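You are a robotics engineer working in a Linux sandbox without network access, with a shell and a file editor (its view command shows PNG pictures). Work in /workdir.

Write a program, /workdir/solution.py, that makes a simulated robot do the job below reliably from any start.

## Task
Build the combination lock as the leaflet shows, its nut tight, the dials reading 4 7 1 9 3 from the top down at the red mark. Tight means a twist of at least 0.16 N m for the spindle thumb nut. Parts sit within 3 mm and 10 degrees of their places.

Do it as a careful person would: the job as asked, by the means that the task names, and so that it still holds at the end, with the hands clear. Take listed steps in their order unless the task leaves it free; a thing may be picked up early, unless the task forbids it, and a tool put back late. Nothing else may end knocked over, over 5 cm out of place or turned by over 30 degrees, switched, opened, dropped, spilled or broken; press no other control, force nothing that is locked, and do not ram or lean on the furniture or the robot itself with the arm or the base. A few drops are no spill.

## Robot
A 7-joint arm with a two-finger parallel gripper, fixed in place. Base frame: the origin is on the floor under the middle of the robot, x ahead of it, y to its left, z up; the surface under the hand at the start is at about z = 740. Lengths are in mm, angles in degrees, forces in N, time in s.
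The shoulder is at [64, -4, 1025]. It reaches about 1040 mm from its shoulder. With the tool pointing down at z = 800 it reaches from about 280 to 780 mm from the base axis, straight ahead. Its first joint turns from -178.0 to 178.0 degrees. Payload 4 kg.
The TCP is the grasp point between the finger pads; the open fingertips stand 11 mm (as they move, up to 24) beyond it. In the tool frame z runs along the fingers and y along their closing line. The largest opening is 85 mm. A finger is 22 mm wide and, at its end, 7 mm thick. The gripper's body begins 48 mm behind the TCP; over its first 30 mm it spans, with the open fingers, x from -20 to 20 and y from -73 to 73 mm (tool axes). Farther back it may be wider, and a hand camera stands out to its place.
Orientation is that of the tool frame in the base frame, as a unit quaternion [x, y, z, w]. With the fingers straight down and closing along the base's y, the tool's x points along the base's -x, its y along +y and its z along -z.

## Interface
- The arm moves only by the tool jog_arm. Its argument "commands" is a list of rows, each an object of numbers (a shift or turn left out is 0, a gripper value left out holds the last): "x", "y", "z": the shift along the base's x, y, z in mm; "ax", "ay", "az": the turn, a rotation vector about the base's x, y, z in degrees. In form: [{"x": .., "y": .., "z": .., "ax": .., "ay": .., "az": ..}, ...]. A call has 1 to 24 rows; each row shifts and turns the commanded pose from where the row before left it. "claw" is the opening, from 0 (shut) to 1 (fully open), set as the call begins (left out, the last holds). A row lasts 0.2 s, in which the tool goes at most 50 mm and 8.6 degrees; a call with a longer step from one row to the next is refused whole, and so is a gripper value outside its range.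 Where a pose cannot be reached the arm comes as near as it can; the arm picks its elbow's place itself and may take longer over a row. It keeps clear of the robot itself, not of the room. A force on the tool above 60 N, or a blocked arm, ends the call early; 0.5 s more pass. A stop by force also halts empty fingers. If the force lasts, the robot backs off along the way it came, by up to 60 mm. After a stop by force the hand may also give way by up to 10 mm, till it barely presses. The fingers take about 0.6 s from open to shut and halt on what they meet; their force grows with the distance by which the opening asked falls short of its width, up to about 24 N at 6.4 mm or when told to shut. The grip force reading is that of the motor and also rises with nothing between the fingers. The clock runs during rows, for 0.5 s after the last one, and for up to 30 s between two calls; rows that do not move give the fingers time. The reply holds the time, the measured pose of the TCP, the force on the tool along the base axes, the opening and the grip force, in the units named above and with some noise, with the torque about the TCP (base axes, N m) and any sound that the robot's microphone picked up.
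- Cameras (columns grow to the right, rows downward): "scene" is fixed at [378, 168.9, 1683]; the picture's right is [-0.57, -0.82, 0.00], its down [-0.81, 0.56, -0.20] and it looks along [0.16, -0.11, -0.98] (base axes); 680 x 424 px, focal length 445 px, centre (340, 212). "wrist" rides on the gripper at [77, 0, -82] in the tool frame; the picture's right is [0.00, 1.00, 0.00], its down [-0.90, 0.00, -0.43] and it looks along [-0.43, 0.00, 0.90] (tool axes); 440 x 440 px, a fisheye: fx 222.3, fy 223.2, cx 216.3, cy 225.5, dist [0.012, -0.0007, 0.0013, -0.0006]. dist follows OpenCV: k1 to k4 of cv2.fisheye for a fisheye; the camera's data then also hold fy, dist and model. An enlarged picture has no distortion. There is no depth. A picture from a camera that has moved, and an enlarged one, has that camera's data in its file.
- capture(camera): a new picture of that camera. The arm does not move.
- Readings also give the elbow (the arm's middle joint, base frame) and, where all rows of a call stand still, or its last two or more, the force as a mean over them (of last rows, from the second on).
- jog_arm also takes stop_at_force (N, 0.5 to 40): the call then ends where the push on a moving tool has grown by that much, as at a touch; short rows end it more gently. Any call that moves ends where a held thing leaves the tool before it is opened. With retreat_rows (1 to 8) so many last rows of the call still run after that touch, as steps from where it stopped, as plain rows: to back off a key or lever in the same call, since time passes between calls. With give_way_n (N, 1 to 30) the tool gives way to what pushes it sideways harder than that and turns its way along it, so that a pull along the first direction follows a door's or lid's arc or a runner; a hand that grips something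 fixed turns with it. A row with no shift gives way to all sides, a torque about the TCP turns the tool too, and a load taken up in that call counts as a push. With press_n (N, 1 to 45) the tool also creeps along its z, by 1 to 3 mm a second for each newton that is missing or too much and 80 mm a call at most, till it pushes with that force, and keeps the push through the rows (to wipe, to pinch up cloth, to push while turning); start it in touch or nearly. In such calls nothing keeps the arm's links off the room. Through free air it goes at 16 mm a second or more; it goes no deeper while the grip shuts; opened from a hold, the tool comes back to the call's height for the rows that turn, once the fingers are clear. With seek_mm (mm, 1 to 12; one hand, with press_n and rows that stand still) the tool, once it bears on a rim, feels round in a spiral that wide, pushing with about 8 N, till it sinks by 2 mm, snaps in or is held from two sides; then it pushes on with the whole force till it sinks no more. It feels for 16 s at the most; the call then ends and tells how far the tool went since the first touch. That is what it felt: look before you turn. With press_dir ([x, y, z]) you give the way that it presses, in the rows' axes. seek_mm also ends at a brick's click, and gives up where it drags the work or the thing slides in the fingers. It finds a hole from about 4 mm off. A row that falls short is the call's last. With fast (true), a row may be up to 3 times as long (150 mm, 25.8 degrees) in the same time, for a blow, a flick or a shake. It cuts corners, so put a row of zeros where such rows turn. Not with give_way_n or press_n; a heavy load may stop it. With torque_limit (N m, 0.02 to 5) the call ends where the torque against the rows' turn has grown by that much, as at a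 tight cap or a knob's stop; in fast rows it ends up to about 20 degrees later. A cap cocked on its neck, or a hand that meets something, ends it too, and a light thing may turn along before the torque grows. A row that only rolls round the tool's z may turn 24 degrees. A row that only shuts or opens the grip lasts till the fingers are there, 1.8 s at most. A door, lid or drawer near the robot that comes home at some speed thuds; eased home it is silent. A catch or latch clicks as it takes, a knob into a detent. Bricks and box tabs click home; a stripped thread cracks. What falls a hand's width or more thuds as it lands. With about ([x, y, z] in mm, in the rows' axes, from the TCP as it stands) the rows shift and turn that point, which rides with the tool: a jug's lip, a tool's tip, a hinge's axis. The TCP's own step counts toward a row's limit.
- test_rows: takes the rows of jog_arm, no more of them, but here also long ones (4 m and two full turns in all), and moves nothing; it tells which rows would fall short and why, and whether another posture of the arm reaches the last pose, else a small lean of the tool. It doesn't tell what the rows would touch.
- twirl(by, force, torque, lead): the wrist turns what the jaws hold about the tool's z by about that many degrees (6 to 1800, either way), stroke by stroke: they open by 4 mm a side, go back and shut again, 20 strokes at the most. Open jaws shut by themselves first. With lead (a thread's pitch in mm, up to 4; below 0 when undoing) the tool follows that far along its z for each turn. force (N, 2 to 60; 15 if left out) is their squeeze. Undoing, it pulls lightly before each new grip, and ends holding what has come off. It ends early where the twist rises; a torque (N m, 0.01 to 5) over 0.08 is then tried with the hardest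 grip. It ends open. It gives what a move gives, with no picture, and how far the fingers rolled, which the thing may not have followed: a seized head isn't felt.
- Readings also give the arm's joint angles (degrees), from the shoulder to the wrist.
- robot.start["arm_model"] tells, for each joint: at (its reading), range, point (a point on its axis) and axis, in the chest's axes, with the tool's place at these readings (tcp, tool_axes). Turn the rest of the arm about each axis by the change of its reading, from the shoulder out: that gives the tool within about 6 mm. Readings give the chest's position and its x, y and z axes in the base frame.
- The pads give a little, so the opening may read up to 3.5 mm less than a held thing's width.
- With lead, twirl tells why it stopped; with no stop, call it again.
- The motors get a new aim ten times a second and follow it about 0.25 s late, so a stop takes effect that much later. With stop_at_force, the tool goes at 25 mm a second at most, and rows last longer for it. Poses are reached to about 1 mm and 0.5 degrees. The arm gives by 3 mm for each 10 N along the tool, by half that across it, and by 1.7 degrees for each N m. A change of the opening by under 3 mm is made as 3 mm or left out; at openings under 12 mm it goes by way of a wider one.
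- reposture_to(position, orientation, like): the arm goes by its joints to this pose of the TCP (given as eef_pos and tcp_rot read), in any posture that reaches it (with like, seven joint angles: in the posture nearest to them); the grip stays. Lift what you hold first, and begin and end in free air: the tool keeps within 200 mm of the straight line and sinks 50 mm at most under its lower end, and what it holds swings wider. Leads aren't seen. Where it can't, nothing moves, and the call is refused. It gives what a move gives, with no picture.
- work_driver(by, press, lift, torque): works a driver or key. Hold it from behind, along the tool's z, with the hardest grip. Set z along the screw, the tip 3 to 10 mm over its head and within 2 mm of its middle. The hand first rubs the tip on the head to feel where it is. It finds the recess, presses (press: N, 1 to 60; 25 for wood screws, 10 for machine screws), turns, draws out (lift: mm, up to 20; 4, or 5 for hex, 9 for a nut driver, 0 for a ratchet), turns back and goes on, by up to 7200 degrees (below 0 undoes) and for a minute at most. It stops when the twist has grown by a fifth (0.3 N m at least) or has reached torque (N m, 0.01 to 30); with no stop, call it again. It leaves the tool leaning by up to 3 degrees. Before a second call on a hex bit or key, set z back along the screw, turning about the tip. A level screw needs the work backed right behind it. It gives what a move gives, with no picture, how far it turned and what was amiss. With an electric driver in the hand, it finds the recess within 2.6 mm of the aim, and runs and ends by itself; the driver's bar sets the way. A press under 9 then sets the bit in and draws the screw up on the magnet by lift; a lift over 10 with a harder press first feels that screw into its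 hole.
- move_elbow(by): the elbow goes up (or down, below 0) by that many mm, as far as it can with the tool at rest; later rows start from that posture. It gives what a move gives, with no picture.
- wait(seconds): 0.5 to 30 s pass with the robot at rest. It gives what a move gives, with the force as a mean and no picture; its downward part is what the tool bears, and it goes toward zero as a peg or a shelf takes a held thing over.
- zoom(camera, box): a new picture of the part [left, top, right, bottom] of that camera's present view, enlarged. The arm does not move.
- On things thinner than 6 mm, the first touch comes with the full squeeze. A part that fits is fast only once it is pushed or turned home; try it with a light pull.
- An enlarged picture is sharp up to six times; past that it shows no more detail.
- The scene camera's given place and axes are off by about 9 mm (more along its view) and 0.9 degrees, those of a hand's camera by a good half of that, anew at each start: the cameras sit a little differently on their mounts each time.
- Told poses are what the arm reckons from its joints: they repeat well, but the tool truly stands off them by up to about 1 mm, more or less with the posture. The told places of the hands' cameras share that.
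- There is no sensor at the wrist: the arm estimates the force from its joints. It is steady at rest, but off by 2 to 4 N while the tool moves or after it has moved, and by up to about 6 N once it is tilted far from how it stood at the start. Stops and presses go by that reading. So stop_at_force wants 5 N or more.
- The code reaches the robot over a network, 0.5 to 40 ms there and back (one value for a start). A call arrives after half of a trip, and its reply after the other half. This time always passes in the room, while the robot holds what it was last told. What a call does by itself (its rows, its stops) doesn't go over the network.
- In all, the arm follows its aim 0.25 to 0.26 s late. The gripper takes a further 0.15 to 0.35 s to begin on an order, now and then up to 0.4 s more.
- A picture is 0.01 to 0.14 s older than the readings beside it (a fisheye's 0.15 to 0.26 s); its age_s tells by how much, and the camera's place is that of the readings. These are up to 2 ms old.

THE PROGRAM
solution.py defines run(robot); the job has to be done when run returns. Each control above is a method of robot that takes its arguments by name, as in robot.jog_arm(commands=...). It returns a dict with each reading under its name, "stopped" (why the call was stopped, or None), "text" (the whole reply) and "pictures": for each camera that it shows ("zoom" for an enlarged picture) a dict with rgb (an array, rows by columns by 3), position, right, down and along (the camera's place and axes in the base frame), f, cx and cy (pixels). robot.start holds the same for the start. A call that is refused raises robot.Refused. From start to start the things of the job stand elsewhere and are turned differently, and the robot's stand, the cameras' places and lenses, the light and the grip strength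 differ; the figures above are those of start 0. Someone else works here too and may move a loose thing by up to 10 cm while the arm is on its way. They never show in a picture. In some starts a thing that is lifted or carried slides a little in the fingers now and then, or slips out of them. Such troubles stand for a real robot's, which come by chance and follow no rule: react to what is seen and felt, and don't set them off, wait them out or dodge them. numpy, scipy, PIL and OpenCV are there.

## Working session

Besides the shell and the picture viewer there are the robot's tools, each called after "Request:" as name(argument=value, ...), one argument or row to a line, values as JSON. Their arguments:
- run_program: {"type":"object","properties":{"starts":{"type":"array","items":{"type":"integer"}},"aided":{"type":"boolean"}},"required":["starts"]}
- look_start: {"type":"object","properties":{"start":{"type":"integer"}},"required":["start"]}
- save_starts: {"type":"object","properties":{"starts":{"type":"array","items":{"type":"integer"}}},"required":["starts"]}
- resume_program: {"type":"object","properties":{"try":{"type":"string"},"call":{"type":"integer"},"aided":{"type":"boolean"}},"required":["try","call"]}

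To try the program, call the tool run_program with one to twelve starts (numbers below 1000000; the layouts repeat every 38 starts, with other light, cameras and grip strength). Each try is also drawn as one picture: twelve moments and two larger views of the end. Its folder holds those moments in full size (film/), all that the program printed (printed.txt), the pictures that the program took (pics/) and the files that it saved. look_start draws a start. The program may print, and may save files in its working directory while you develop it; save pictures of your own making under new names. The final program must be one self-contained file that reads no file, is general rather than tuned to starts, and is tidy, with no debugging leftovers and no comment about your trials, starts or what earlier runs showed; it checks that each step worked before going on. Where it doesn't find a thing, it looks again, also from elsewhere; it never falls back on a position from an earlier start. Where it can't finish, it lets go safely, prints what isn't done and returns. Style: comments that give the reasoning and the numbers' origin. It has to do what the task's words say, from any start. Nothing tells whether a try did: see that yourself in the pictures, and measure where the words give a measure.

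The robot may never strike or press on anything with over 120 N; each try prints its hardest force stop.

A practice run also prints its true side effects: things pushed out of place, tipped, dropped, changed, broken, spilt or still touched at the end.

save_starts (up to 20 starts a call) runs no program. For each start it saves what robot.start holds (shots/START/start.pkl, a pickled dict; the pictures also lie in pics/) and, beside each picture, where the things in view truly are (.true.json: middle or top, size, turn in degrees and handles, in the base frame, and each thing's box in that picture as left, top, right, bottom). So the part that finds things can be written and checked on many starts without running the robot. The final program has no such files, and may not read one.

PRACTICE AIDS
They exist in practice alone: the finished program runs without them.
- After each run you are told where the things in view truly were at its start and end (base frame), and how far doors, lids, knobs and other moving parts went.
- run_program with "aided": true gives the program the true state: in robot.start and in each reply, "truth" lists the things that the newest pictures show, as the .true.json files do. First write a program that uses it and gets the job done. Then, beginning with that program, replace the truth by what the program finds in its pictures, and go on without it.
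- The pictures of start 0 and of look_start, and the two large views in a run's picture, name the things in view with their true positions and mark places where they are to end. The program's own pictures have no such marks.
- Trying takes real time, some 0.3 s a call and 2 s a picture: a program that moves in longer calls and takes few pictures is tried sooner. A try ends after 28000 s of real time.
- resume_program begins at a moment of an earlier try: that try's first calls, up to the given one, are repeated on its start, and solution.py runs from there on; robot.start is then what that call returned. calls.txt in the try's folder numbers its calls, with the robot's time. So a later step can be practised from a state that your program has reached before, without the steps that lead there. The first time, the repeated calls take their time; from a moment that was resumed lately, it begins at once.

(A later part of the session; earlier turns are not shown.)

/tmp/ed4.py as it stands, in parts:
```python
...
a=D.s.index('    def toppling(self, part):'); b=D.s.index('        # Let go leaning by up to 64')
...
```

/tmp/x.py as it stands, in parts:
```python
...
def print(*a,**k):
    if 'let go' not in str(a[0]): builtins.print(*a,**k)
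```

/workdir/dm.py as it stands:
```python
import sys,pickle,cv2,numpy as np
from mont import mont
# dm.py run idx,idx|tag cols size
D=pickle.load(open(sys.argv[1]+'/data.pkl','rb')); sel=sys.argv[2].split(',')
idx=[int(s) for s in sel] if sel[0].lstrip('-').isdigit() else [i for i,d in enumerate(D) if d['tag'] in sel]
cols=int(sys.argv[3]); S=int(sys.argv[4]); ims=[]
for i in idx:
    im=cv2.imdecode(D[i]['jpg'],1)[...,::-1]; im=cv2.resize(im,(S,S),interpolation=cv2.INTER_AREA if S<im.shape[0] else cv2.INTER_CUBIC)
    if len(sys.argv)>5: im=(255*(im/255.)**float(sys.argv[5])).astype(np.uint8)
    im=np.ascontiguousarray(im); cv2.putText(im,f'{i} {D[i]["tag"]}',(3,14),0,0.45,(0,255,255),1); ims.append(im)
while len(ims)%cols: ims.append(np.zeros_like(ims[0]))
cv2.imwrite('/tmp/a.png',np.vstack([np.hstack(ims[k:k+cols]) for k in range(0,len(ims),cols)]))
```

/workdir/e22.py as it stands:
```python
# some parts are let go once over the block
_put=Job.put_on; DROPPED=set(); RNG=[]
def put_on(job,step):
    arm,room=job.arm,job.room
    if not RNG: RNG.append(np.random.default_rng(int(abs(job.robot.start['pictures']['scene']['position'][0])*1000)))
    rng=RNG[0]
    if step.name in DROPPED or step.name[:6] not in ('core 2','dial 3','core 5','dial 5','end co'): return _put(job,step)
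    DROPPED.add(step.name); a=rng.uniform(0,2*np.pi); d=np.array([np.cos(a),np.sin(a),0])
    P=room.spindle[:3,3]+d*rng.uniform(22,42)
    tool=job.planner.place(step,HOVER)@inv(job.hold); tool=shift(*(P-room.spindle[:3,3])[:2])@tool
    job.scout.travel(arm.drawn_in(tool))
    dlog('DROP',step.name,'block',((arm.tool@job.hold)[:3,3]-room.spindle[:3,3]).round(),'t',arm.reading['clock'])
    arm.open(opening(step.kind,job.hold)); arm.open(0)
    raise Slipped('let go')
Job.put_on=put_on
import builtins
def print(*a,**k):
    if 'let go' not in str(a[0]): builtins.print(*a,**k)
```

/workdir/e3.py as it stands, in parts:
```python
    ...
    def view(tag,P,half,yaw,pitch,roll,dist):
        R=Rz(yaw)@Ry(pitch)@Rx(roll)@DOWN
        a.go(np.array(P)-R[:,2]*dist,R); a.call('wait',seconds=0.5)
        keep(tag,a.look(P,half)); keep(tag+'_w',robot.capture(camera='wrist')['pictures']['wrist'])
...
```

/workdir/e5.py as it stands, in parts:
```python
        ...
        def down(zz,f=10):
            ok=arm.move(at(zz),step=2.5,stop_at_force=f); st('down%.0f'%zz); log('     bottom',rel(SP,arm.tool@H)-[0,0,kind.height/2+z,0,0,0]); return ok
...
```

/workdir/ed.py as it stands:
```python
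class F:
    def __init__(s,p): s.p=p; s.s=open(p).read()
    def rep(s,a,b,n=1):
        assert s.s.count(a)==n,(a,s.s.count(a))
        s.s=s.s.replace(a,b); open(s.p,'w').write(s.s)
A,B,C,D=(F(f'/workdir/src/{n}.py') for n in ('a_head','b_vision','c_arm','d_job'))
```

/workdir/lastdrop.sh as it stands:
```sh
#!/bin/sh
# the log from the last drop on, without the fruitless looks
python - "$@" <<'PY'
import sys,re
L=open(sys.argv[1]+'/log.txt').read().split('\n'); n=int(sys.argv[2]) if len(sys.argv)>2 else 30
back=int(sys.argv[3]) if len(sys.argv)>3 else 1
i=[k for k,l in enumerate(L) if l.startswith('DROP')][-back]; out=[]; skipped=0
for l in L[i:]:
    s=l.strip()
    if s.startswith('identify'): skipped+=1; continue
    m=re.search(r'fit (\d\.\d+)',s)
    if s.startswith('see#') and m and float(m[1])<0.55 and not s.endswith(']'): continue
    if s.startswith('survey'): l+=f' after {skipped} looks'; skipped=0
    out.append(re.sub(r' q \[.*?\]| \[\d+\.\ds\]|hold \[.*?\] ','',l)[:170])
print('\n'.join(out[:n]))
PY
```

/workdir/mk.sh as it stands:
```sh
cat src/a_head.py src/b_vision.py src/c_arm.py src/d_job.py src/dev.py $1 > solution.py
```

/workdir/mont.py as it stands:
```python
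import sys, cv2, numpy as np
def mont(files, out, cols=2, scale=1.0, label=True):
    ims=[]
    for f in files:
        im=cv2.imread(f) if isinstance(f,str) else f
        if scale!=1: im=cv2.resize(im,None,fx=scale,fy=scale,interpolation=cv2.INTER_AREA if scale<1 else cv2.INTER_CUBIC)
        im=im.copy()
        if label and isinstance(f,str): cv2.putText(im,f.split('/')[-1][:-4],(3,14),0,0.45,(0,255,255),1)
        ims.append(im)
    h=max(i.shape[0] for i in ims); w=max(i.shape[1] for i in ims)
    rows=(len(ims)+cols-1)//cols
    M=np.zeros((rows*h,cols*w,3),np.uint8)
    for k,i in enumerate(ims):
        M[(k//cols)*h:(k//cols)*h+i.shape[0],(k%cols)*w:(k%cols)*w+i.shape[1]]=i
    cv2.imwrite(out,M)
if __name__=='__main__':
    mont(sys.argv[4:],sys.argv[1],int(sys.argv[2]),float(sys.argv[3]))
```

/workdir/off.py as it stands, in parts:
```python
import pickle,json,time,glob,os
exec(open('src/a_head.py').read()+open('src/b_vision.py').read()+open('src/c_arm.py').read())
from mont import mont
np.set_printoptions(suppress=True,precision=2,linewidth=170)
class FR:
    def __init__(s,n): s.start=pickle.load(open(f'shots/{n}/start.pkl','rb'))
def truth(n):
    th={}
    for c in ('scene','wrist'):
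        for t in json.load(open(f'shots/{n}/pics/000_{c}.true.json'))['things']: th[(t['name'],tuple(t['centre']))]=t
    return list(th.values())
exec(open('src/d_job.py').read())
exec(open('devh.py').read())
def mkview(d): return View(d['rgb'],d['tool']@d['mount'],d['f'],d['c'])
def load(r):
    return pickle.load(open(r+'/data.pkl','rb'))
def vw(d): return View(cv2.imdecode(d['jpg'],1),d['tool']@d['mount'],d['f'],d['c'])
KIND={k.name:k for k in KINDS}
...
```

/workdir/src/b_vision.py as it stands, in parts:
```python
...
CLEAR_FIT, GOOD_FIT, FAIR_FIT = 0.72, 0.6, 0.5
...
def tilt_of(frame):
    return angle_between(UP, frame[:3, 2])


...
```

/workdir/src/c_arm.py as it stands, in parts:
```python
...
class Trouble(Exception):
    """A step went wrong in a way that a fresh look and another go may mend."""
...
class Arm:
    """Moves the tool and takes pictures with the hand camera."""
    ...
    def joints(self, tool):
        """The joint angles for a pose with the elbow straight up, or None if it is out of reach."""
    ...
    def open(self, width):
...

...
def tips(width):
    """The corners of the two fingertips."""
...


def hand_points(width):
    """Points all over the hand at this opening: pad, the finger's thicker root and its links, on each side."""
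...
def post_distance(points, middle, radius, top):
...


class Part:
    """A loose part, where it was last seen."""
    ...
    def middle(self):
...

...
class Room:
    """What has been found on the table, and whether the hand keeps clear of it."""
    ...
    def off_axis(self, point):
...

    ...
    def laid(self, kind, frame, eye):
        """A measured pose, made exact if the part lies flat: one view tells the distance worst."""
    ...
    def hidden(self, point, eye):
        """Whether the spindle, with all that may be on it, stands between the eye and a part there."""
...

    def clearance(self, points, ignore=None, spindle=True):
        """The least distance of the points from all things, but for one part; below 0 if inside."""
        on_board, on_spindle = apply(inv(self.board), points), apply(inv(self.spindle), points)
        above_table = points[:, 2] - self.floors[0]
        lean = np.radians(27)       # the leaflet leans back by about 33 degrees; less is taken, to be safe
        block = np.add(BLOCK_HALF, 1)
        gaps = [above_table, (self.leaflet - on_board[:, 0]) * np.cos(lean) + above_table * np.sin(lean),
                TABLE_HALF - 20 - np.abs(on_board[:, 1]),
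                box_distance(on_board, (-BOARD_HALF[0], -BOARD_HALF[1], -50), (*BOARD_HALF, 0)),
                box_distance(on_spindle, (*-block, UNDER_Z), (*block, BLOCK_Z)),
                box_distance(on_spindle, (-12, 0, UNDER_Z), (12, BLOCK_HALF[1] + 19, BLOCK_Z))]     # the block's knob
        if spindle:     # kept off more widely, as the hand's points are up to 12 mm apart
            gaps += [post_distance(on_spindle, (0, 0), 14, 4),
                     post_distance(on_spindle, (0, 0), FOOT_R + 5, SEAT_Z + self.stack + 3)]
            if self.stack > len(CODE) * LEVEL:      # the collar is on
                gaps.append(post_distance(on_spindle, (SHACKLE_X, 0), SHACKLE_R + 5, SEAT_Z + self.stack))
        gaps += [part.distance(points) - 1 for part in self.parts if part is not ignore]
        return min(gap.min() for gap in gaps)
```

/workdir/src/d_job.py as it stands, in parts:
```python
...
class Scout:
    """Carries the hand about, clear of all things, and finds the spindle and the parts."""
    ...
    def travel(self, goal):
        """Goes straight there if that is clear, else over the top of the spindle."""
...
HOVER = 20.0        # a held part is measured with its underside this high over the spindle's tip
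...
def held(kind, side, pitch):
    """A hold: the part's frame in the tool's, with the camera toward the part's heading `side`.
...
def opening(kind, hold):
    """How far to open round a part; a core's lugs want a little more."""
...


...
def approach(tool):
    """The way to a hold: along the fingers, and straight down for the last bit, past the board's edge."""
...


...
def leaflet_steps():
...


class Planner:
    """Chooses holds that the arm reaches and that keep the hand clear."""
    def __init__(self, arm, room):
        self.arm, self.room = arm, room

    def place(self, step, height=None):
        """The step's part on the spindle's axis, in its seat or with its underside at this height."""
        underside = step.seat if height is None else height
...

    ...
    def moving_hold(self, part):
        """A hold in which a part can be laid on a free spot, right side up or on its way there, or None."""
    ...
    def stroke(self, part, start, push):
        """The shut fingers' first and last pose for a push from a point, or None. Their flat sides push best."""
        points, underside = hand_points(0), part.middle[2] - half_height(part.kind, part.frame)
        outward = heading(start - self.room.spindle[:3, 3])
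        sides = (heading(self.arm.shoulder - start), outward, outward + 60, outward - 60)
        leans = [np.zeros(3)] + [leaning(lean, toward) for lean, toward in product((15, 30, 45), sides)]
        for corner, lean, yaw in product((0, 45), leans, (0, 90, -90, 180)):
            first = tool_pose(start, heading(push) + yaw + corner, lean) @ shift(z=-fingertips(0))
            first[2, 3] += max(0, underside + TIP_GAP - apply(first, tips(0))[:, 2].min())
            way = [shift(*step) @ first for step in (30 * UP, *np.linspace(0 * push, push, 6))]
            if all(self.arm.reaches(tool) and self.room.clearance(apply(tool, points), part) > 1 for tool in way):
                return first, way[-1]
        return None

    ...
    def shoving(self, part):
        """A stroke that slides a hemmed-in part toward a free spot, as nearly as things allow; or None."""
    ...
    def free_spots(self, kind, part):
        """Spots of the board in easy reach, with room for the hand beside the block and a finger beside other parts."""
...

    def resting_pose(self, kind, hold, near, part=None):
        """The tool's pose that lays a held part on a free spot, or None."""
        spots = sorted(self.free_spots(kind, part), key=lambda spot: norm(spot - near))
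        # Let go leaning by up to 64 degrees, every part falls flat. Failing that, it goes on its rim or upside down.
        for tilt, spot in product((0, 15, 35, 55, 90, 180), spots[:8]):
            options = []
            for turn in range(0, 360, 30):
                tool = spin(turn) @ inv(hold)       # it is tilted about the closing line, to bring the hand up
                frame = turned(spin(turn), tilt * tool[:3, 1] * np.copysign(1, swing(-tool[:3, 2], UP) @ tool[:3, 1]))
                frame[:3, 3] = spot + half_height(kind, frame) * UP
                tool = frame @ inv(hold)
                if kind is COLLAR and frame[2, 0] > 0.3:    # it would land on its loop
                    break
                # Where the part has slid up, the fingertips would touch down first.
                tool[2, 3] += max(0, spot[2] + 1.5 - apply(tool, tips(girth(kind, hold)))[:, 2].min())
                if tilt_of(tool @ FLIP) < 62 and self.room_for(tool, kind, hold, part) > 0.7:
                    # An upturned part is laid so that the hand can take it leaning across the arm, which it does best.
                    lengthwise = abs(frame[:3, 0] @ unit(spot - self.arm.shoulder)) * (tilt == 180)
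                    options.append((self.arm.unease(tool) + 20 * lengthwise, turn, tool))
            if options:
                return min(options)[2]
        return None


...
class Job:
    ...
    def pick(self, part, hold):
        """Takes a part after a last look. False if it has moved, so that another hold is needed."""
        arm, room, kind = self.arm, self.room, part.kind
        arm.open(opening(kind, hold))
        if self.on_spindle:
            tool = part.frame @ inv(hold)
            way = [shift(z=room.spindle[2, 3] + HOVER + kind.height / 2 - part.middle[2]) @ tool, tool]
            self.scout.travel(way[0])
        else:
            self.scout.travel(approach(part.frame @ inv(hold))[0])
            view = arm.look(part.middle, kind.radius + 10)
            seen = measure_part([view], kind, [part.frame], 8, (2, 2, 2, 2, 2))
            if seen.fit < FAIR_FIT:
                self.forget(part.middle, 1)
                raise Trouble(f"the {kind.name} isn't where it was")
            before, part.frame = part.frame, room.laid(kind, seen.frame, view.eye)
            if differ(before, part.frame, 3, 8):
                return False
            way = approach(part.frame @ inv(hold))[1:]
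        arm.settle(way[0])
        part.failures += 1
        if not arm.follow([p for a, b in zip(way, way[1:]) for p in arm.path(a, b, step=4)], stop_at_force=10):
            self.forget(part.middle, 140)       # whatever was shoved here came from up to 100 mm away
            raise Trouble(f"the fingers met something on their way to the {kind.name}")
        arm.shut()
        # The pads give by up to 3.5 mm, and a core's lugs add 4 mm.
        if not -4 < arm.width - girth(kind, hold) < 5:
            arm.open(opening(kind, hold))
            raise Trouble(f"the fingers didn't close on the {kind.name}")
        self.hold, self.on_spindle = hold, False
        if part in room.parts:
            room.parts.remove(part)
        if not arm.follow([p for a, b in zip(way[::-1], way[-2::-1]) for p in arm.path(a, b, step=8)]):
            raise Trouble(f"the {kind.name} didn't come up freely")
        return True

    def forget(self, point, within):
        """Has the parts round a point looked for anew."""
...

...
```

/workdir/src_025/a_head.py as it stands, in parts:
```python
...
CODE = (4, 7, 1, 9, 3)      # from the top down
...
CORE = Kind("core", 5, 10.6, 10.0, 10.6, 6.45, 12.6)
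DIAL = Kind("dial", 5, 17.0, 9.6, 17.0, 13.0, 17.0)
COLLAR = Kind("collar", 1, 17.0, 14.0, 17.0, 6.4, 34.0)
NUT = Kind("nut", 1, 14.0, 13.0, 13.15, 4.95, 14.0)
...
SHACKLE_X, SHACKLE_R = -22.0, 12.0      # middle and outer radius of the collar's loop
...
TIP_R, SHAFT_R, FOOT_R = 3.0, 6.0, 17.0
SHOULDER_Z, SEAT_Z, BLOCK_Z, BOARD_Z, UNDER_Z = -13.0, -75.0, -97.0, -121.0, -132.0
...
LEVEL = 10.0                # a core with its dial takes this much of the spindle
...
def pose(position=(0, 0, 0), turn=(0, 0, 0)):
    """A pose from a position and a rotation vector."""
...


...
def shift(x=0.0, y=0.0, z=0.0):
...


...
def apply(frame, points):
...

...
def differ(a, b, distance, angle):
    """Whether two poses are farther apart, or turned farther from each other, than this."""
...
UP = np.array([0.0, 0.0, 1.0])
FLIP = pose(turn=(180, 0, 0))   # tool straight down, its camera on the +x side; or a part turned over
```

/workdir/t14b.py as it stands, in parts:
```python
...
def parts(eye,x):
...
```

```bash
cd /workdir; for s in 2 9 16; do echo == $s; ./lastdrop.sh runs/028_start$s 22; done; echo == 44; ./lastdrop.sh runs/028_start44 30
```

```text
== 2
DROP core 5 block [-29. -24.  25.] t 2514.3
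  back_off 2521.6
    see#[431] core [659.6 171.8 875.7] tilt 3.7 yaw 180.0 fit 0.04 False [ 0.1 -1.3 34.5 -3.5  1.1 -0. ]
    see#[432] core [661.3 171.6 871.3] tilt 0.7 yaw 180.0 fit 0.09 False [-1.6 -1.1 30.1 -0.7 -0.2  0. ]
    see#[433] core [658.2 170.9 838.4] tilt 2.7 yaw 180.0 fit 0.09 False [ 1.5 -0.4 -2.8  0.2  2.7  0. ]
  inspect None
      see#[435] collar [535.8 231.4 757.5] tilt 0.3 yaw -42.6 fit 0.85 True 
      see#[436, 437, 438] dial [603.2 270.6 765.9] tilt 90.4 yaw -104.3 fit 0.83 True 
      see#[444] core [630.6 146.6 778.8] tilt 1.1 yaw 178.5 fit 0.87 True 
  survey 4 parts after 4 looks
choose core 5 [630.4 146.3 779.2] tilt 0.0 yaw 178.5 pitch -10.0 roll -0.0 side -135 goes 2
    see#[445] core [630.8 146.9 780.2] tilt 0.5 yaw 179.7 fit 0.35 True [-0.4 -0.6  1.   0.2  0.5  1.2]
  pick RAISED Trouble("the core isn't where it was") | stopped: None w 34.8 at [626.4 142.6 843.2] t 2620.3 [-0.7, 44.8, -21.0, 83.1, 13.4, 46.1, 21.6]
  back_off 2622.5
      see#[453] core [630.3 146.7 779.6] tilt 0.7 yaw 178.7 fit 0.85 True 
  survey 4 parts after 2 looks
choose core 5 [630.6 146.9 779.2] tilt 0.0 yaw 178.7 pitch -10.0 roll -0.0 side -135 goes 2
    see#[454] core [630.8 146.6 780.1] tilt 0.5 yaw 179.9 fit 0.40 True [-0.3  0.4  0.9  0.2  0.5  1.1]
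  pick RAISED Trouble("the core isn't where it was") | stopped: None w 35.5 at [624.7 141.9 843.8] t 2679.8 [1.1, 44.1, -17.8, 83.4, 10.5, 45.8, 23.9]
  back_off 2682.0
      see#[461] core [630.4 146.6 778.8] tilt 0.9 yaw 178.5 fit 0.86 True 
  survey 4 parts after 2 looks
== 9
DROP dial 5 (at 4) block [-27.  23.  25.] t 1162.6
  back_off 1169.4
    see#[147] dial [609.1 219.7 840. ] tilt 0.4 yaw -34.3 fit 0.24 True [ -1.    0.3  -1.5  -0.4  -0.  -70.5]
    see#[148] dial [609.3 219.4 840.5] tilt 1.1 yaw 8.6 fit 0.20 True [ -1.1  -0.1  -1.   -0.1   1.1 -27.5]
    see#[149] dial [609.7 220.  839.9] tilt 0.9 yaw 36.2 fit 0.34 False [-0.5  0.2 -1.7 -0.3  0.8 -0. ]
  inspect None
      see#[175] dial [583.6 244.6 779.8] tilt 0.7 yaw 38.6 fit 0.74 True 
      see#[175] collar [583.6 244.8 777.9] tilt 1.2 yaw 0.0 fit 0.58 False 
  survey 3 parts after 4 looks
choose dial 5 (at 4) [583.7 244.5 779.5] tilt 0.0 yaw 38.6 pitch -10.0 roll -0.0 side -72 goes 2
    see#[176] dial [583.8 244.  779.9] tilt 2.2 yaw 38.6 fit 0.37 False [-0.2 -0.4  0.4 -1.5  1.7 -0. ]
  pick RAISED Trouble("the dial isn't where it was") | stopped: None w 46.1 at [580.2 248.7 842.3] t 1344.5 [42.9, 45.2, 22.8, 81.5, -9.5, 51.0, -55.2]
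  back_off 1346.7
      see#[199] core [632.2 224.  786.9] tilt 3.1 yaw -0.0 fit 0.56 False 
      see#[202] dial [583.5 244.4 779.3] tilt 0.7 yaw 38.2 fit 0.77 True 
      see#[202] collar [583.6 244.5 777.2] tilt 1.5 yaw 0.0 fit 0.58 False 
  survey 3 parts after 4 looks
choose dial 5 (at 4) [583.5 244.6 779.5] tilt 0.0 yaw 38.2 pitch -10.0 roll -0.0 side -72 goes 2
    see#[203] dial [583.8 244.  780.3] tilt 1.2 yaw 38.2 fit 0.39 False [-0.1 -0.7  0.8 -0.1  1.2 -0. ]
  pick RAISED Trouble("the dial isn't where it was") | stopped: None w 46.1 at [579.8 247.2 844.1] t 1503.1 [35.1, 43.9, 9.0, 81.1, 3.4, 50.8, -64.7]
  back_off 1505.3
      see#[226] core [632.3 224.5 787.1] tilt 3.2 yaw -0.0 fit 0.55 False 
== 16
DROP dial 3 (at 1) block [-19.  17.  25.] t 496.1
  back_off 503.1
    see#[69] dial [610.4 320.4 820.3] tilt 1.4 yaw 144.1 fit 0.20 False [ 0.1 -0.4 -1.4  0.5 -1.3 -0. ]
    see#[70] dial [610.2 320.6 820.6] tilt 0.4 yaw 144.1 fit 0.24 False [ 0.4 -0.4 -1.  -0.4 -0.1  0. ]
    see#[71] dial [609.9 319.8 820.8] tilt 178.7 yaw 36.4 fit 0.23 True [   0.1    0.4   -0.9 -100.3  147.9 -107.7]
  inspect None
      see#[81, 82, 83] dial [290.5 517.5 755.8] tilt 90.4 yaw -34.3 fit 0.87 True 
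      see#[91] core [580.  310.2 779.1] tilt 1.2 yaw 177.5 fit 0.87 True 
  survey 7 parts after 2 looks
choose dial 3 (at 1) [425.9 201.1 744.7] tilt 0.0 yaw 161.2 pitch 10.0 roll -0.0 side -144 goes 2
    see#[92] dial [426.  201.6 745. ] tilt 0.6 yaw 161.5 fit 0.91 True [ 0.1 -0.5  0.3  0.4 -0.4  0.3]
  pick True w 32.5 t 627.2
    see#[93] dial [609.4 320.3 896.8] tilt 1.5 yaw 144.3 fit 0.81 True [ 0.1  0.1 -0.1  0.3 -1.2 -0.2]
    short [611.5 320.6 852.2] to [611.2 320.  843.8] [-2.2, -0.4, 12.2]  [29.6, 63.1, 6.0, 37.6, -9.5, 88.3, -25.1]
    seek [610.7 318.5 843.7] stopped in row 3: it sank and bears again, or is held from two sides; the commanded pose is now the measured one
  put_on [ 2.9  0.  22.3] pitch 10.0 roll -0.0 side -144
    see#[94] dial [610.2 318.7 822.4] tilt 1.1 yaw 144.2 fit 0.79 True [-0.7  1.   0.7 -1.  -0.4  0.1]
  inspect [-0.7  1.   0.7 -1.  -0.4  0.1]
  survey 6 parts after 0 looks
choose core 4 [540.1 520.4 755.9] tilt 0.0 yaw 145.4 pitch -0.0 roll -0.0 side -90 goes 2
    see#[95] core [540.6 520.3 756.6] tilt 0.4 yaw 145.3 fit 0.89 True [-0.4 -0.2  0.8  0.4  0.1 -0.2]
  pick True w 21.3 t 668.9
== 44
DROP dial 3 (at 1) block [40. 11. 25.] t 677.0
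  back_off 684.4
    see#[102] dial [611.7 120.9 819.8] tilt 0.7 yaw 144.0 fit 0.18 False [-1.  -1.7 -2.   0.2 -0.7 -0. ]
    see#[103] dial [609.1 121.2 822.8] tilt 2.1 yaw 144.1 fit 0.23 False [ 1.3 -0.4  1.1  1.2  1.8  0. ]
    see#[104] dial [609.7 119.5 820.9] tilt 1.9 yaw 144.0 fit 0.25 False [-0.2  0.6 -0.9  0.3 -1.9 -0. ]
  inspect None
      see#[106] dial [697.8 158.5 755.6] tilt 1.1 yaw -12.8 fit 0.87 True 
      see#[106] collar [696.5 158.2 751.4] tilt 3.3 yaw -0.0 fit 0.63 False 
      see#[106] nut [697.  158.5 752.8] tilt 1.6 yaw 0.0 fit 0.57 True 
      see#[107] core [517.8 107.2 748.1] tilt 2.7 yaw -0.0 fit 0.61 False 
      see#[107] collar [520.8  86.2 757.7] tilt 0.3 yaw -91.8 fit 0.83 True 
      see#[109] core [620.5 151.1 779.9] tilt 0.9 yaw 179.7 fit 0.89 True 
      see#[109] nut [613.2 142.7 755.9] tilt 154.2 yaw -3.4 fit 0.59 True 
  survey 7 parts after 3 looks
choose dial 3 (at 1) [697.9 158.6 755.7] tilt 0.0 yaw -12.8 pitch -0.0 roll -0.0 side 0 goes 2
    see#[110] dial [698.3 158.9 756.4] tilt 0.8 yaw -13.2 fit 0.93 True [ 0.2  0.4  0.6 -0.3  0.8 -0.4]
  pick True w 32.4 t 728.8
    see#[111] dial [610.6 118.2 897.4] tilt 1.1 yaw 144.6 fit 0.76 True [-0.   0.1  0.2  0.3  0.7  0.2]
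  put_on [-0.  -0.1 20.6] pitch 0.0 roll -0.0 side -0
    see#[112] dial [610.  120.7 822.2] tilt 0.5 yaw 143.7 fit 0.69 True [ 0.3 -0.6  0.5  0.1 -0.5 -0.3]
  inspect [ 0.3 -0.6  0.5  0.1 -0.5 -0.3]
  survey 6 parts after 0 looks
choose core 4 [778.  194.7 744.9] tilt 0.0 yaw -30.5 pitch 10.0 roll -0.0 side -153 goes 0
    see#[113] core [778.7 194.  746.2] tilt 0.5 yaw -30.4 fit 0.89 True [ 1.  -0.2  1.2 -0.  -0.5  0.2]
  pick True w 21.2 t 769.4
      see#[114] core [648.1 255.8 755.3] tilt 0.9 yaw 162.2 fit 0.92 True 
      see#[114] nut [650.4 256.7 753.2] tilt 5.2 yaw -0.1 fit 0.55 True 
  set_down 
  survey 6 parts after 1 looks
choose core 4 [648.4 256.  755.9] tilt 0.0 yaw 162.2 pitch -0.0 roll -0.0 side -90 goes 2
```

```bash
cd /workdir; n=$(grep -n "see#\[273\] dial" runs/028_start0/log.txt | cut -d: -f1); sed -n "$n,\$p" runs/028_start0/log.txt | grep -v "^ *identify" | grep -v "fit 0.[45]. \(True\|False\) $" | sed 's/ q \[.*\]//; s/ \[[0-9.]*s\]//; s/hold \[[^]]*\] //' | cut -c1-200 | head -60; echo; echo == 44; grep "push\|^choose core 5" runs/028_start44/log.txt | cut -c1-120 | head -30; echo == 16; tail -22 runs/028_start16/log.txt | cut -c1-150;  python dm.py runs/028_start0 269,270,271 3 330; cp /tmp/a.png /tmp/b1.png; python dm.py runs/028_start2 444,445,454 3 330; cp /tmp/a.png /tmp/b2.png; python dm.py runs/028_start9 175,176,203 3 330; python -c "
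import cv2,numpy as np
cv2.imwrite('/tmp/a.png',np.vstack([cv2.imread(f'/tmp/{n}.png') for n in ('b1','b2','a')]))"
```

```text
      see#[273] dial [619.2 268.8 755.5] tilt 0.9 yaw -1.1 fit 0.91 True 
      see#[273] collar [619.4 268.6 753.2] tilt 1.5 yaw 0.0 fit 0.69 False 
  set_down 
  survey 3 parts
choose dial 5 (at 4) [619.4 268.6 755.1] tilt 0.0 yaw -1.1 pitch -0.0 roll -0.0 side 36 goes 2
    see#[274] dial [619.9 268.6 756.1] tilt 0.7 yaw -1.8 fit 0.88 True [ 0.5  0.   1.  -0.6  0.4 -0.6]
  pick True w 32.3 t 1796.2
    see#[275] dial [610.2 119.8 896.8] tilt 0.7 yaw 35.8 fit 0.80 True [ 0.9  0.8  0.3 -0.8  0.2 -0.4]
  put_on [ 1.2 -0.1 20.4] pitch 0.0 roll 0.0 side 36
    see#[276] dial [610.6 120.3 844. ] tilt 9.5 yaw 34.6 fit 0.23 True [ 1.3  0.2  2.9  9.5 -0.  -1.4]
    see#[277] dial [608.3 117.8 842.2] tilt 0.9 yaw 36.0 fit 0.22 False [-2.1 -0.5  1.1 -0.9 -0.1  0. ]
    see#[278] dial [608.7 116.5 840.5] tilt 0.8 yaw 36.0 fit 0.22 False [-2.5 -1.7 -0.6  0.5  0.6  0. ]
      calibrate [609.6 119.2 872. ] tilt 0.0 yaw -179.7 mount [ 76.03  -2.29 -80.09]
    spindle_moved False
  inspect [ 0.  0.  0.  0.  0. -0.]
  survey 2 parts
choose end collar [512.1 196.6 757.3] tilt 0.0 yaw 45.4 pitch -0.0 roll -0.0 side -9 goes 2
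    see#[287] collar [511.8 196.5 757.6] tilt 0.3 yaw 45.2 fit 0.88 True [-0.3  0.2  0.3 -0.1  0.3 -0.2]
  pick True w 33.7 t 1868.9
DROP end collar block [-22. -11.  27.] t 1875.4
  back_off 1882.4
    see#[288] collar [609.3 119.7 855.8] tilt 0.6 yaw 180.0 fit 0.12 False [ 0.4 -0.3  2.5 -0.5  0.3 -0. ]
    see#[289] collar [611.5 119.1 876.7] tilt 2.5 yaw 180.0 fit 0.13 False [-1.8  0.3 23.4 -1.  -2.3  0. ]
    see#[290] collar [610.8 116.8 863.5] tilt 4.0 yaw 180.0 fit 0.13 False [-1.1  2.6 10.2  4.   0.1  0. ]
  inspect None
      see#[292] collar [507.3 127.6 757.5] tilt 179.7 yaw 9.4 fit 0.89 True 
  survey 2 parts
choose end collar [507.2 127.6 757.3] tilt 180.0 yaw 9.4 pitch 170.0 roll 0.0 side -162 goes 0
    see#[293] collar [507.1 127.  757.7] tilt 179.8 yaw 7.0 fit 0.82 True [-0.2  0.5 -0.4 -0.2 -0.   2.4]
  pick True w 33.7 t 1929.6
      see#[294] core [519.2 192.1 751.2] tilt 13.8 yaw 0.3 fit 0.68 False 
      see#[294] collar [509.2 208.1 757.7] tilt 179.6 yaw 122.1 fit 0.81 True 
  set_down 
  survey 2 parts
choose end collar [509.1 208.3 757.3] tilt 180.0 yaw 122.1 pitch 170.0 roll 0.0 side 0 goes 0
    see#[295] collar [508.4 208.5 757.5] tilt 179.9 yaw 123.5 fit 0.92 True [ 0.6 -0.5 -0.2  0.1 -0.1 -1.4]
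  pick True w 34.1 t 1976.0
      see#[296] collar [510.3 208.8 757.5] tilt 179.5 yaw 116.7 fit 0.93 True 
  set_down 
  survey 2 parts
choose end collar [510.4 208.7 757.3] tilt 180.0 yaw 116.7 pitch -170.0 roll 0.0 side -180 goes 0
    see#[297] collar [510.6 208.9 757.3] tilt 179.9 yaw 118.9 fit 0.87 True [ 0.1  0.3 -0.  -0.   0.1 -2.2]
  pick True w 34.1 t 2010.6
      see#[298] core [518.  198.2 739.6] tilt 3.9 yaw -0.1 fit 0.63 False 
      see#[298] collar [510.2 209.6 757.5] tilt 179.4 yaw 118.5 fit 0.81 True 
  set_down 
  survey 2 parts
choose end collar [510.2 209.8 757.3] tilt 180.0 yaw 118.5 pitch -170.0 roll 0.0 side -180 goes 0
    see#[299] collar [510.4 209.5 757.8] tilt 179.8 yaw 119.1 fit 0.84 True [-0.3  0.1 -0.5  0.   0.2 -0.6]
  pick True w 34.1 t 2036.3
      see#[300] core [517.4 198.3 735.8] tilt 0.8 yaw -0.0 fit 0.63 False 
      see#[300] collar [510.7 208.8 757.6] tilt 179.7 yaw 119.3 fit 0.83 True 
  set_down 
  survey 2 parts
choose end collar [510.6 209.  757.3] tilt 180.0 yaw 119.3 pitch 170.0 roll 0.0 side 0 goes 0
    see#[301] collar [510.1 209.2 757.7] tilt 179.8 yaw 119.5 fit 0.91 True [ 0.5 -0.3 -0.3  0.1 -0.1 -0.1]
  pick True w 34.1 t 2069.6
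      see#[302] collar [509.8 209.5 757.4] tilt 179.3 yaw 118.5 fit 0.93 True 
  set_down 
  survey 2 parts

== 44
  push core [620.5 151.1 779.9] tilt 0.0 yaw 179.7 by [-21.  35.   0.] lean 15 [2.1s]
  push core [621.  151.1 779.9] tilt 0.0 yaw 180.0 by [-21.  35.   0.] lean 15 [2.1s]
  push core [620.9 151.3 779.9] tilt 0.0 yaw 180.0 by [-21.  35.   0.] lean 15 [2.1s]
  push core [620.5 151.1 779.9] tilt 0.0 yaw 179.7 by [-21.  35.   0.] lean 15 [1.8s]
  push core [620.7 151.1 779.9] tilt 0.0 yaw 179.7 by [-21.  35.   0.] lean 15 [1.8s]
  push core [620.5 151.2 779.9] tilt 0.0 yaw 179.9 by [-21.  35.   0.] lean 15 [1.9s]
  push core [620.8 151.5 779.9] tilt 0.0 yaw 179.9 by [-21.  35.   0.] lean 15 [1.9s]
  push core [620.6 151.2 779.9] tilt 0.0 yaw 179.7 by [-21.  35.   0.] lean 15 [2.0s]
  push core [620.4 151.5 779.9] tilt 0.0 yaw 179.9 by [-21.  35.   0.] lean 15 [1.7s]
  push core [620.7 151.1 779.9] tilt 0.0 yaw 179.7 by [-21.  35.   0.] lean 15 [1.8s]
  push core [621.2 151.4 779.9] tilt 0.0 yaw 179.9 by [-21.  35.   0.] lean 15 [1.8s]
  push core [620.7 151.  779.9] tilt 0.0 yaw 179.7 by [-21.  35.   0.] lean 15 [1.8s]
  push core [620.8 151.2 779.9] tilt 0.0 yaw 179.7 by [-21.  35.   0.] lean 15 [1.6s]
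  push core [620.7 150.9 779.9] tilt 0.0 yaw 179.7 by [-21.  35.   0.] lean 15 [1.7s]
  push core [620.7 151.2 779.9] tilt 0.0 yaw 179.9 by [-21.  35.   0.] lean 15 [1.9s]
  push core [620.6 151.1 779.9] tilt 0.0 yaw 179.8 by [-21.  35.   0.] lean 15 [2.0s]
  push core [620.7 151.3 779.9] tilt 0.0 yaw 179.7 by [-21.  35.   0.] lean 15 [1.8s]
  push core [620.7 151.8 779.9] tilt 0.0 yaw 179.9 by [-21.  35.   0.] lean 15 [2.1s]
  push core [620.8 151.6 779.9] tilt 0.0 yaw 179.8 by [-21.  35.   0.] lean 15 [2.1s]
  push core [620.7 151.3 779.9] tilt 0.0 yaw 179.7 by [-21.  35.   0.] lean 15 [2.1s]
  push core [620.8 151.3 779.9] tilt 0.0 yaw 179.8 by [-21.  35.   0.] lean 15 [1.9s]
  push core [620.6 151.3 779.9] tilt 0.0 yaw 179.8 by [-21.  35.   0.] lean 15 [2.0s]
  push core [620.7 151.2 779.9] tilt 0.0 yaw 179.8 by [-21.  35.   0.] lean 15 [2.0s]
  push core [620.7 151.  779.9] tilt 0.0 yaw 179.8 by [-21.  35.   0.] lean 15 [2.0s]
== 16
      see#[273] core [589.2 288.9 780.4] tilt 0.7 yaw -166.4 fit 0.88 True 
    identify [577. 296. 756.] -> 4 [0.4s]
  survey 4 parts [0.9s]
choose core 5 [589.9 288.9 779.9] tilt 0.0 yaw -166.4 hold [-3.   0.  22.7] pitch -10.0 roll -0.0 side -135 goes 2
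    see#[274] core [588.6 288.5 780.4] tilt 0.7 yaw -166.9 fit 0.31 True [ 1.3  0.   0.6  0.2  0.7 -0.5]
  pick RAISED Trouble("the core isn't where it was") | stopped: None w 34.8 at [586.3 283.5 843.9] t 1726.6 [26.2, 44.0, 1.4, 80.6, -8.8, 47.2, 39.2]
  back_off 1728.7 [0.0s]
      see#[278] core [588.2 288.3 779.9] tilt 0.7 yaw -166.7 fit 0.87 True 
    identify [578. 296. 756.] -> 4 [0.4s]
  survey 4 parts [1.0s]
choose core 5 [588.3 288.3 779.9] tilt 0.0 yaw -166.7 hold [-3.   0.  22.7] pitch -10.0 roll -0.0 side -135 goes 2
    see#[279] core [588.7 288.6 780.5] tilt 0.8 yaw -166.8 fit 0.40 True [-0.4 -0.2  0.6  0.1  0.8 -0.2]
  pick RAISED Trouble("the core isn't where it was") | stopped: None w 35.5 at [583.9 282.5 843.6] t 1755.2 [24.0, 43.9, -2.2, 81.2, -5.5, 46.5, 36.4]
  back_off 1757.4 [0.0s]
      see#[283] core [588.2 288.2 780.1] tilt 0.7 yaw -167.1 fit 0.88 True 
    identify [576. 297. 756.] -> 4 [0.4s]
  survey 4 parts [1.1s]
choose core 5 [588.5 288.2 779.9] tilt 0.0 yaw -167.1 hold [-3.   0.  22.7] pitch -10.0 roll -0.0 side -135 goes 2
    see#[284] core [588.6 288.8 780.4] tilt 0.6 yaw -166.8 fit 0.33 True [-0.2 -0.5  0.6  0.1  0.6  0.2]
  pick RAISED Trouble("the core isn't where it was") | stopped: None w 35.5 at [585.  283.9 843.6] t 1784.3 [23.1, 44.1, -4.3, 80.9, -2.9, 46.4, 34.1]
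  back_off 1786.5 [0.0s]
  back_off 1786.5 [0.0s]
```

View /tmp/a.png

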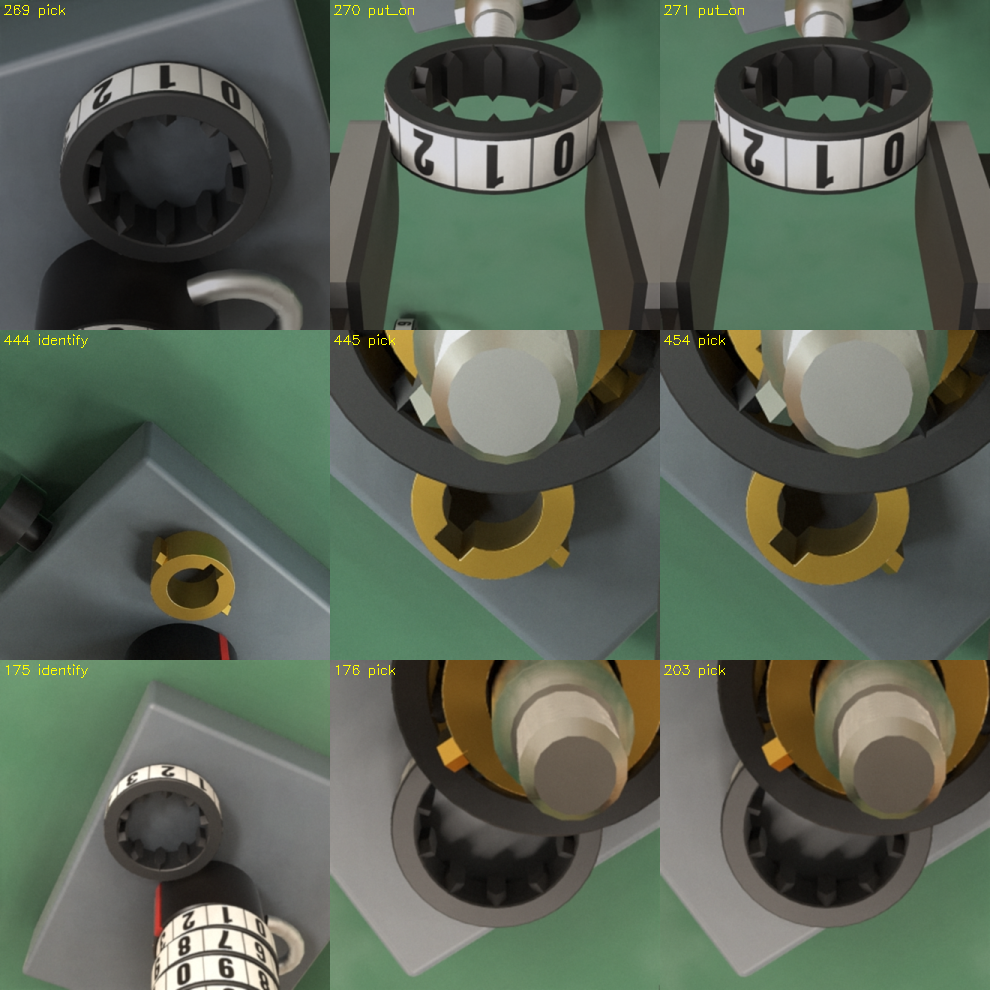

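```bash
cd /workdir; n=$(grep -n "  push core" runs/028_start44/log.txt | head -1 | cut -d: -f1); sed -n "$((n-6)),$((n+12))p" runs/028_start44/log.txt | cut -c1-220; cat > t27.py <<'E'
exec(open('off.py').read())
arm=Arm(FR(0)); D=load('runs/028_start0'); room=Room(D[-1]['spindle']); room.leaflet=D[-1]['leaflet']; room.stack=50
sc=Scout(arm); sc.room=room; pl=Planner(arm,room); step=list(leaflet_steps())[9]
hold=held(DIAL,36,10); F=pose((627.8,151.7,779.1),(0,0,36.1))
arm.aim=arm.tool=approach(F@inv(hold))[1]; arm.holding=True; arm.width=32.3; arm.reading=dict(arm.reading); arm.reading['joint angles']=list(arm.joints(arm.tool))
def follow(way,**k):
    for t in way: m=(t@hold)[:3,3]; print((m-room.spindle[:3,3]).round(),round(room.off_axis(m)))
    return True
arm.follow=follow; arm.compose=lambda:None
print((arm.aim@hold)[:3,3]-room.spindle[:3,3]); sc.travel(pl.place(step,HOVER)@inv(hold))
arm=Arm(FR(6)); D=load('runs/028_start44'); room=Room(D[-1]['spindle']); room.leaflet=D[-1]['leaflet']; room.stack=40; pl=Planner(arm,room)
p=Part(CORE,pose((620.5,151.1,779.9),(0,0,179.7))); room.parts=[p]
a,b=pl.shoving(p); print(apply(a,tips(0)).round(1)); print(apply(b,tips(0)).round(1)); print(arm.joints(a),room.spindle[:3,3])
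E
python t27.py
```

```text
    see#[120] dial [609.6 120.  831.8] tilt 0.2 yaw -71.7 fit 0.68 True [-0.1 -0.3  0.1  0.2 -0.2  0.3]
  inspect [-0.1 -0.3  0.1  0.2 -0.2  0.3] [0.1s]
  survey 4 parts [0.0s]
    short [649.7 131.9 809.9] to [649.  131.8 803.4] [-1.0, -0.3, 1.6] stopped in row 9: the force on the tool changed by as much as was aske [14.8, 65.5, 6.0, 41.2, -4.1, 88.4, 19.4]
      calibrate [609.9 120.2 872.3] tilt 0.0 yaw -179.9 mount [ 76.94  -2.37 -85.53] [1.0s]
    spindle_moved False [2.0s]
  push core [620.5 151.1 779.9] tilt 0.0 yaw 179.7 by [-21.  35.   0.] lean 15 [2.1s]
      see#[135, 136, 137] core [609.8  53.6 763.5] tilt 89.7 yaw 0.9 fit 0.48 False 
    identify [604.  66. 756.] -> 3 [8.2s]
    identify [583.  93. 783.] -> 3 [6.5s]
    identify [637.  93. 783.] -> 3 [6.0s]
      see#[156] core [620.2 151.  778.7] tilt 0.7 yaw 180.0 fit 0.90 True 
      see#[156] nut [613.3 149.7 766.2] tilt 166.4 yaw -0.6 fit 0.55 True 
    identify [637. 147. 783.] -> 4 [0.5s]
  survey 4 parts [26.2s]
    short [650.7 131.7 809.5] to [649.5 131.7 803.4] [-0.5, -0.2, 1.8] stopped in row 10: the force on the tool changed by as much as was ask [16.3, 65.9, 11.8, 40.7, -9.3, 89.2, 21.2]
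      calibrate [609.9 120.2 871.9] tilt 0.0 yaw 179.9 mount [ 76.79  -2.02 -85.45] [1.0s]
    spindle_moved False [2.1s]
  push core [621.  151.1 779.9] tilt 0.0 yaw 180.0 by [-21.  35.   0.] lean 15 [2.1s]
[ 18.9   34.81 -65.43]
[ 19.  35. -65.] 40
[ 13.  23. -35.] 26
[ 6. 12. -5.] 13
[-0. -0. 25.] 0
[-0. -0. 25.] 0
[[630.2 131.1 783.5]
 [637.6 118.1 782.6]
 [648.6 141.9 778. ]
 [656.  128.9 777.1]]
[[609.7 166.6 783.5]
 [617.1 153.6 782.6]
 [628.1 177.4 778. ]
 [635.5 164.4 777.1]]
[13.08 65.79  0.   41.78  0.92 87.4  16.81] [609.9  120.06 871.94]
```

```bash
cd /workdir; cat > /tmp/e.py <<'E'
exec(open('ed.py').read())
C.rep('''            gaps += [post_distance(on_spindle, (0, 0), 14, 4),
                     post_distance(on_spindle, (0, 0), FOOT_R + 5, SEAT_Z + self.stack + 3)]
            if self.stack > len(CODE) * LEVEL:      # the collar is on
                gaps.append(post_distance(on_spindle, (SHACKLE_X, 0), SHACKLE_R + 5, SEAT_Z + self.stack))
''','''            loops = self.stack if self.stack > len(CODE) * LEVEL else 0     # the foot has one, and so has the collar
            gaps += [post_distance(on_spindle, (0, 0), 14, 4),
                     post_distance(on_spindle, (0, 0), FOOT_R + 5, SEAT_Z + self.stack + 3),
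                     post_distance(on_spindle, (SHACKLE_X, 0), SHACKLE_R + 3, SEAT_Z + loops)]
''')
D.rep('''            if seen.fit < FAIR_FIT:
                self.forget(part.middle, 1)
                raise Trouble(f"the {kind.name} isn't where it was")
            before, part.frame = part.frame, room.laid(kind, seen.frame, view.eye)
            if differ(before, part.frame, 3, 8):
                return False
''','''            if seen.fit > FAIR_FIT:
                before, part.frame = part.frame, room.laid(kind, seen.frame, view.eye)
                if differ(before, part.frame, 3, 8):
                    return False
            elif not room.hidden(part.middle, view.eye):
                self.forget(part.middle, 1)
                raise Trouble(f"the {kind.name} isn't where it was")
''')
D.rep('''            arm.open(opening(kind, hold))
            raise Trouble(f"the fingers didn't close on the {kind.name}")
''','''            arm.open(opening(kind, hold))
            self.forget(part.middle, 1)
            raise Trouble(f"the fingers didn't close on the {kind.name}")
''')
D.rep('''            room.parts.remove(part)
''','''            room.parts.remove(part)
        self.planner.pushed.clear()
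        if room.off_axis(part.middle) < FOOT_R + 2 * COLLAR.span:
            # On any slanted way up from here, the part could catch under the dials and lift them off.
            way = [shift(z=room.spindle[2, 3] + HOVER + kind.height / 2 - part.middle[2]) @ way[-1], way[-1]]
''')
D.rep('''        self.arm, self.room = arm, room

    def place(''','''        self.arm, self.room = arm, room
        self.pushed = []        # where strokes began since a part was last taken; they aren't worth repeating

    def place(''')
D.rep('''        points, underside = hand_points(0),''','''        if any(norm(start - before) < 4 for before in self.pushed):
            return None
        points, underside = hand_points(0),''')
D.rep('''                return first, way[-1]
''','''                self.pushed.append(start)
                return first, way[-1]
''')
E
python /tmp/e.py
cat > t28.py <<'E'
exec(open('off.py').read())
import sys
for n,c in ((0,(610,120)),(7,(710,220)),(16,(610,320))):
  arm=Arm(FR(n)); room=Room(pose((*c,872),(0,0,180))); room.leaflet=190; room.stack=50; pl=Planner(arm,room)
  for kind in (COLLAR,DIAL,NUT):
    out=[]
    for spot in pl.free_spots(kind,None)[::3]:
        p=Part(kind,pose(spot+kind.height/2*UP,(0,0,118))@FLIP); room.parts=[p]; s=''
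        for k in range(4):
            h=pl.moving_hold(p)
            if h is None: s+='X'; break
            t=pl.resting_pose(kind,h,p.middle,p); F=t@h
            if tilt_of(F)<120: s+='ok'; break
            s+='.'; p.frame=F
        out.append(f'{spot[0]:.0f},{spot[1]:.0f}:{s}')
    print(c,kind.name,' '.join(out),flush=True)
E
time python t28.py
```

```text
(610, 120) collar 510,-150:ok 510,-15:ok 510,255:ok 510,390:ok 555,-60:ok 555,300:ok 600,-150:ok 600,-15:ok 600,345:ok 645,-60:ok 645,300:ok 690,-60:ok
(610, 120) dial 510,-150:ok 510,-15:ok 510,255:ok 510,390:ok 555,-60:ok 555,300:ok 600,-150:ok 600,-15:ok 600,345:ok 645,300:ok
(610, 120) nut 510,-150:ok 510,-15:ok 510,255:ok 510,390:ok 555,-60:ok 555,300:ok 600,-150:ok 600,-15:ok 645,-150:ok 645,-15:ok 690,-60:ok
(710, 220) collar 610,-50:ok 610,85:ok 610,355:ok 655,40:ok 700,-5:ok
(710, 220) dial 610,-50:ok 610,85:ok 610,355:ok
(710, 220) nut 610,-50:ok 610,85:ok 655,-5:ok 700,-50:ok 700,85:ok
(610, 320) collar 510,50:ok 510,185:ok 510,455:ok 555,140:ok 600,95:ok 645,50:ok 645,185:ok 690,140:ok
(610, 320) dial 510,50:ok 510,185:ok 510,455:ok 555,140:ok 600,95:ok 645,50:ok
(610, 320) nut 510,50:ok 510,185:ok 510,455:ok 555,140:ok 600,140:ok 645,185:ok 690,185:ok
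real	0m26.097s
user	0m25.894s
sys	0m0.066s
```

```bash
cd /workdir; cat > t29.py <<'E'
exec(open('off.py').read())
for n,c in ((0,(610,120)),(7,(710,220)),(16,(610,320)),(2,(660,170))):
  arm=Arm(FR(n)); room=Room(pose((*c,872),(0,0,180))); room.leaflet=190; room.stack=50; pl=Planner(arm,room)
  for kind in (COLLAR,DIAL):
    out=[]
    for spot in [s for s in pl.free_spots(kind,None) if room.off_axis(s)<165]:
      s=''
      for yaw in range(10,360,60 if kind is COLLAR else 360):
        p=Part(kind,pose(spot+kind.height/2*UP,(0,0,yaw))@FLIP); room.parts=[p]
        for k in range(4):
            h=pl.moving_hold(p)
            if h is None: s+='X'; break
            t=pl.resting_pose(kind,h,p.middle,p); F=t@h
            if tilt_of(F)<120: s+=str(k); break
            p.frame=F
        else: s+='L'
      out.append(f'{spot[0]:.0f},{spot[1]:.0f}:{s}')
    print(c,kind.name,' '.join(out),flush=True)
E
time timeout 550 python t29.py
```

```text
(610, 120) collar 510,30:100000 510,210:00LL00 555,-15:000010 555,255:000100 600,-15:000110 600,255:000100 645,-15:000100 645,255:010110 690,-15:001100
(610, 120) dial 510,30:0 510,210:0 555,-15:0 555,255:0 600,-15:0 600,255:0 645,255:0
(710, 220) collar 610,130:000100 610,310:001220 655,85:000110 700,85:0011L0
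(710, 220) dial 610,130:0 610,310:0
(610, 320) collar 510,230:000000 510,410:00L110 555,185:000110 600,185:000110 645,185:000110 690,185:000110
(610, 320) dial 510,230:0 510,410:0 555,185:0 600,185:0
(660, 170) collar 560,80:100100 560,260:001200 605,35:000110 605,305:001110 650,35:0001L0 695,35:001110
(660, 170) dial 560,80:0 560,260:0 605,35:0 605,305:0
real	1m40.267s
user	1m38.690s
sys	0m0.077s
```

```bash
cd /workdir; cat > /tmp/e.py <<'E'
exec(open('ed.py').read())
D.rep('''        # Let go leaning by up to 64 degrees, every part falls flat. Failing that, it goes on its rim or upside down.
        for tilt, spot in product((0, 15, 35, 55, 90, 180), spots[:8]):
''','''        # Let go leaning by up to 64 degrees, every part falls flat. Failing that, it goes on its rim; or upside down
        # to a new spot, far enough from the spindle for the hand to lean there.
        roomy = [spot for spot in spots if norm((spot - near)[:2]) > 50 and self.room.off_axis(spot) > 160]
        for tilt, spot in (*product((0, 15, 35, 55, 90), spots[:8]), *product([180], roomy[:8])):
''')
E
python /tmp/e.py; sed -i 's/if room.off_axis(s)<165\]/if room.off_axis(s)<215]/' t29.py; time timeout 570 python t29.py
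```

```text
(610, 120) collar 510,-60:000000 510,-15:100000 510,30:100000 510,210:001100 510,255:000000 510,300:000100 555,-60:000000 555,-15:000010 555,255:000100 555,300:000100 600,-60:000100 600,-15:000110 600,255:000100 600,300:000110 645,-60:000100 645,-15:000100 645,255:010110 645,300:000110 690,-60:001100 690,-15:001100
(610, 120) dial 510,-60:0 510,-15:0 510,30:0 510,210:0 510,255:0 510,300:0 555,-60:0 555,-15:0 555,255:0 555,300:0 600,-60:0 600,-15:0 600,255:0 600,300:0 645,255:0 645,300:0
(710, 220) collar 610,40:000100 610,85:100100 610,130:000100 610,310:001110 610,355:001110 655,40:000100 655,85:000110 700,40:001110 700,85:001110
(710, 220) dial 610,40:0 610,85:0 610,130:0 610,310:0 610,355:0
(610, 320) collar 510,140:100000 510,185:000000 510,230:000000 510,410:001110 510,455:001110 555,140:000100 555,185:000110 600,140:000110 600,185:000110 645,140:000100 645,185:000110 690,140:000110 690,185:000220
(610, 320) dial 510,140:0 510,185:0 510,230:0 510,410:0 510,455:0 555,140:0 555,185:0 600,140:0 600,185:0
(660, 170) collar 560,-10:000000 560,35:000100 560,80:100100 560,260:001100 560,305:001110 560,350:000110 605,-10:000100 605,35:000110 605,305:001110 605,350:000110 650,-10:000100 650,35:000110 695,-10:001100 695,35:001110
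(660, 170) dial 560,-10:0 560,35:0 560,80:0 560,260:0 560,305:0 560,350:0 605,-10:0 605,35:0 605,305:0 605,350:0
real	2m46.619s
user	2m43.902s
sys	0m0.112s
```

```bash
cd /workdir; awk 'length>120{print FILENAME": "FNR}' src/[a-d]_*.py; cat devrun.py e22.py > /tmp/x.py; sh mk.sh /tmp/x.py; python -c "import ast;ast.parse(open('solution.py').read())"
```

```text
(no output)
```

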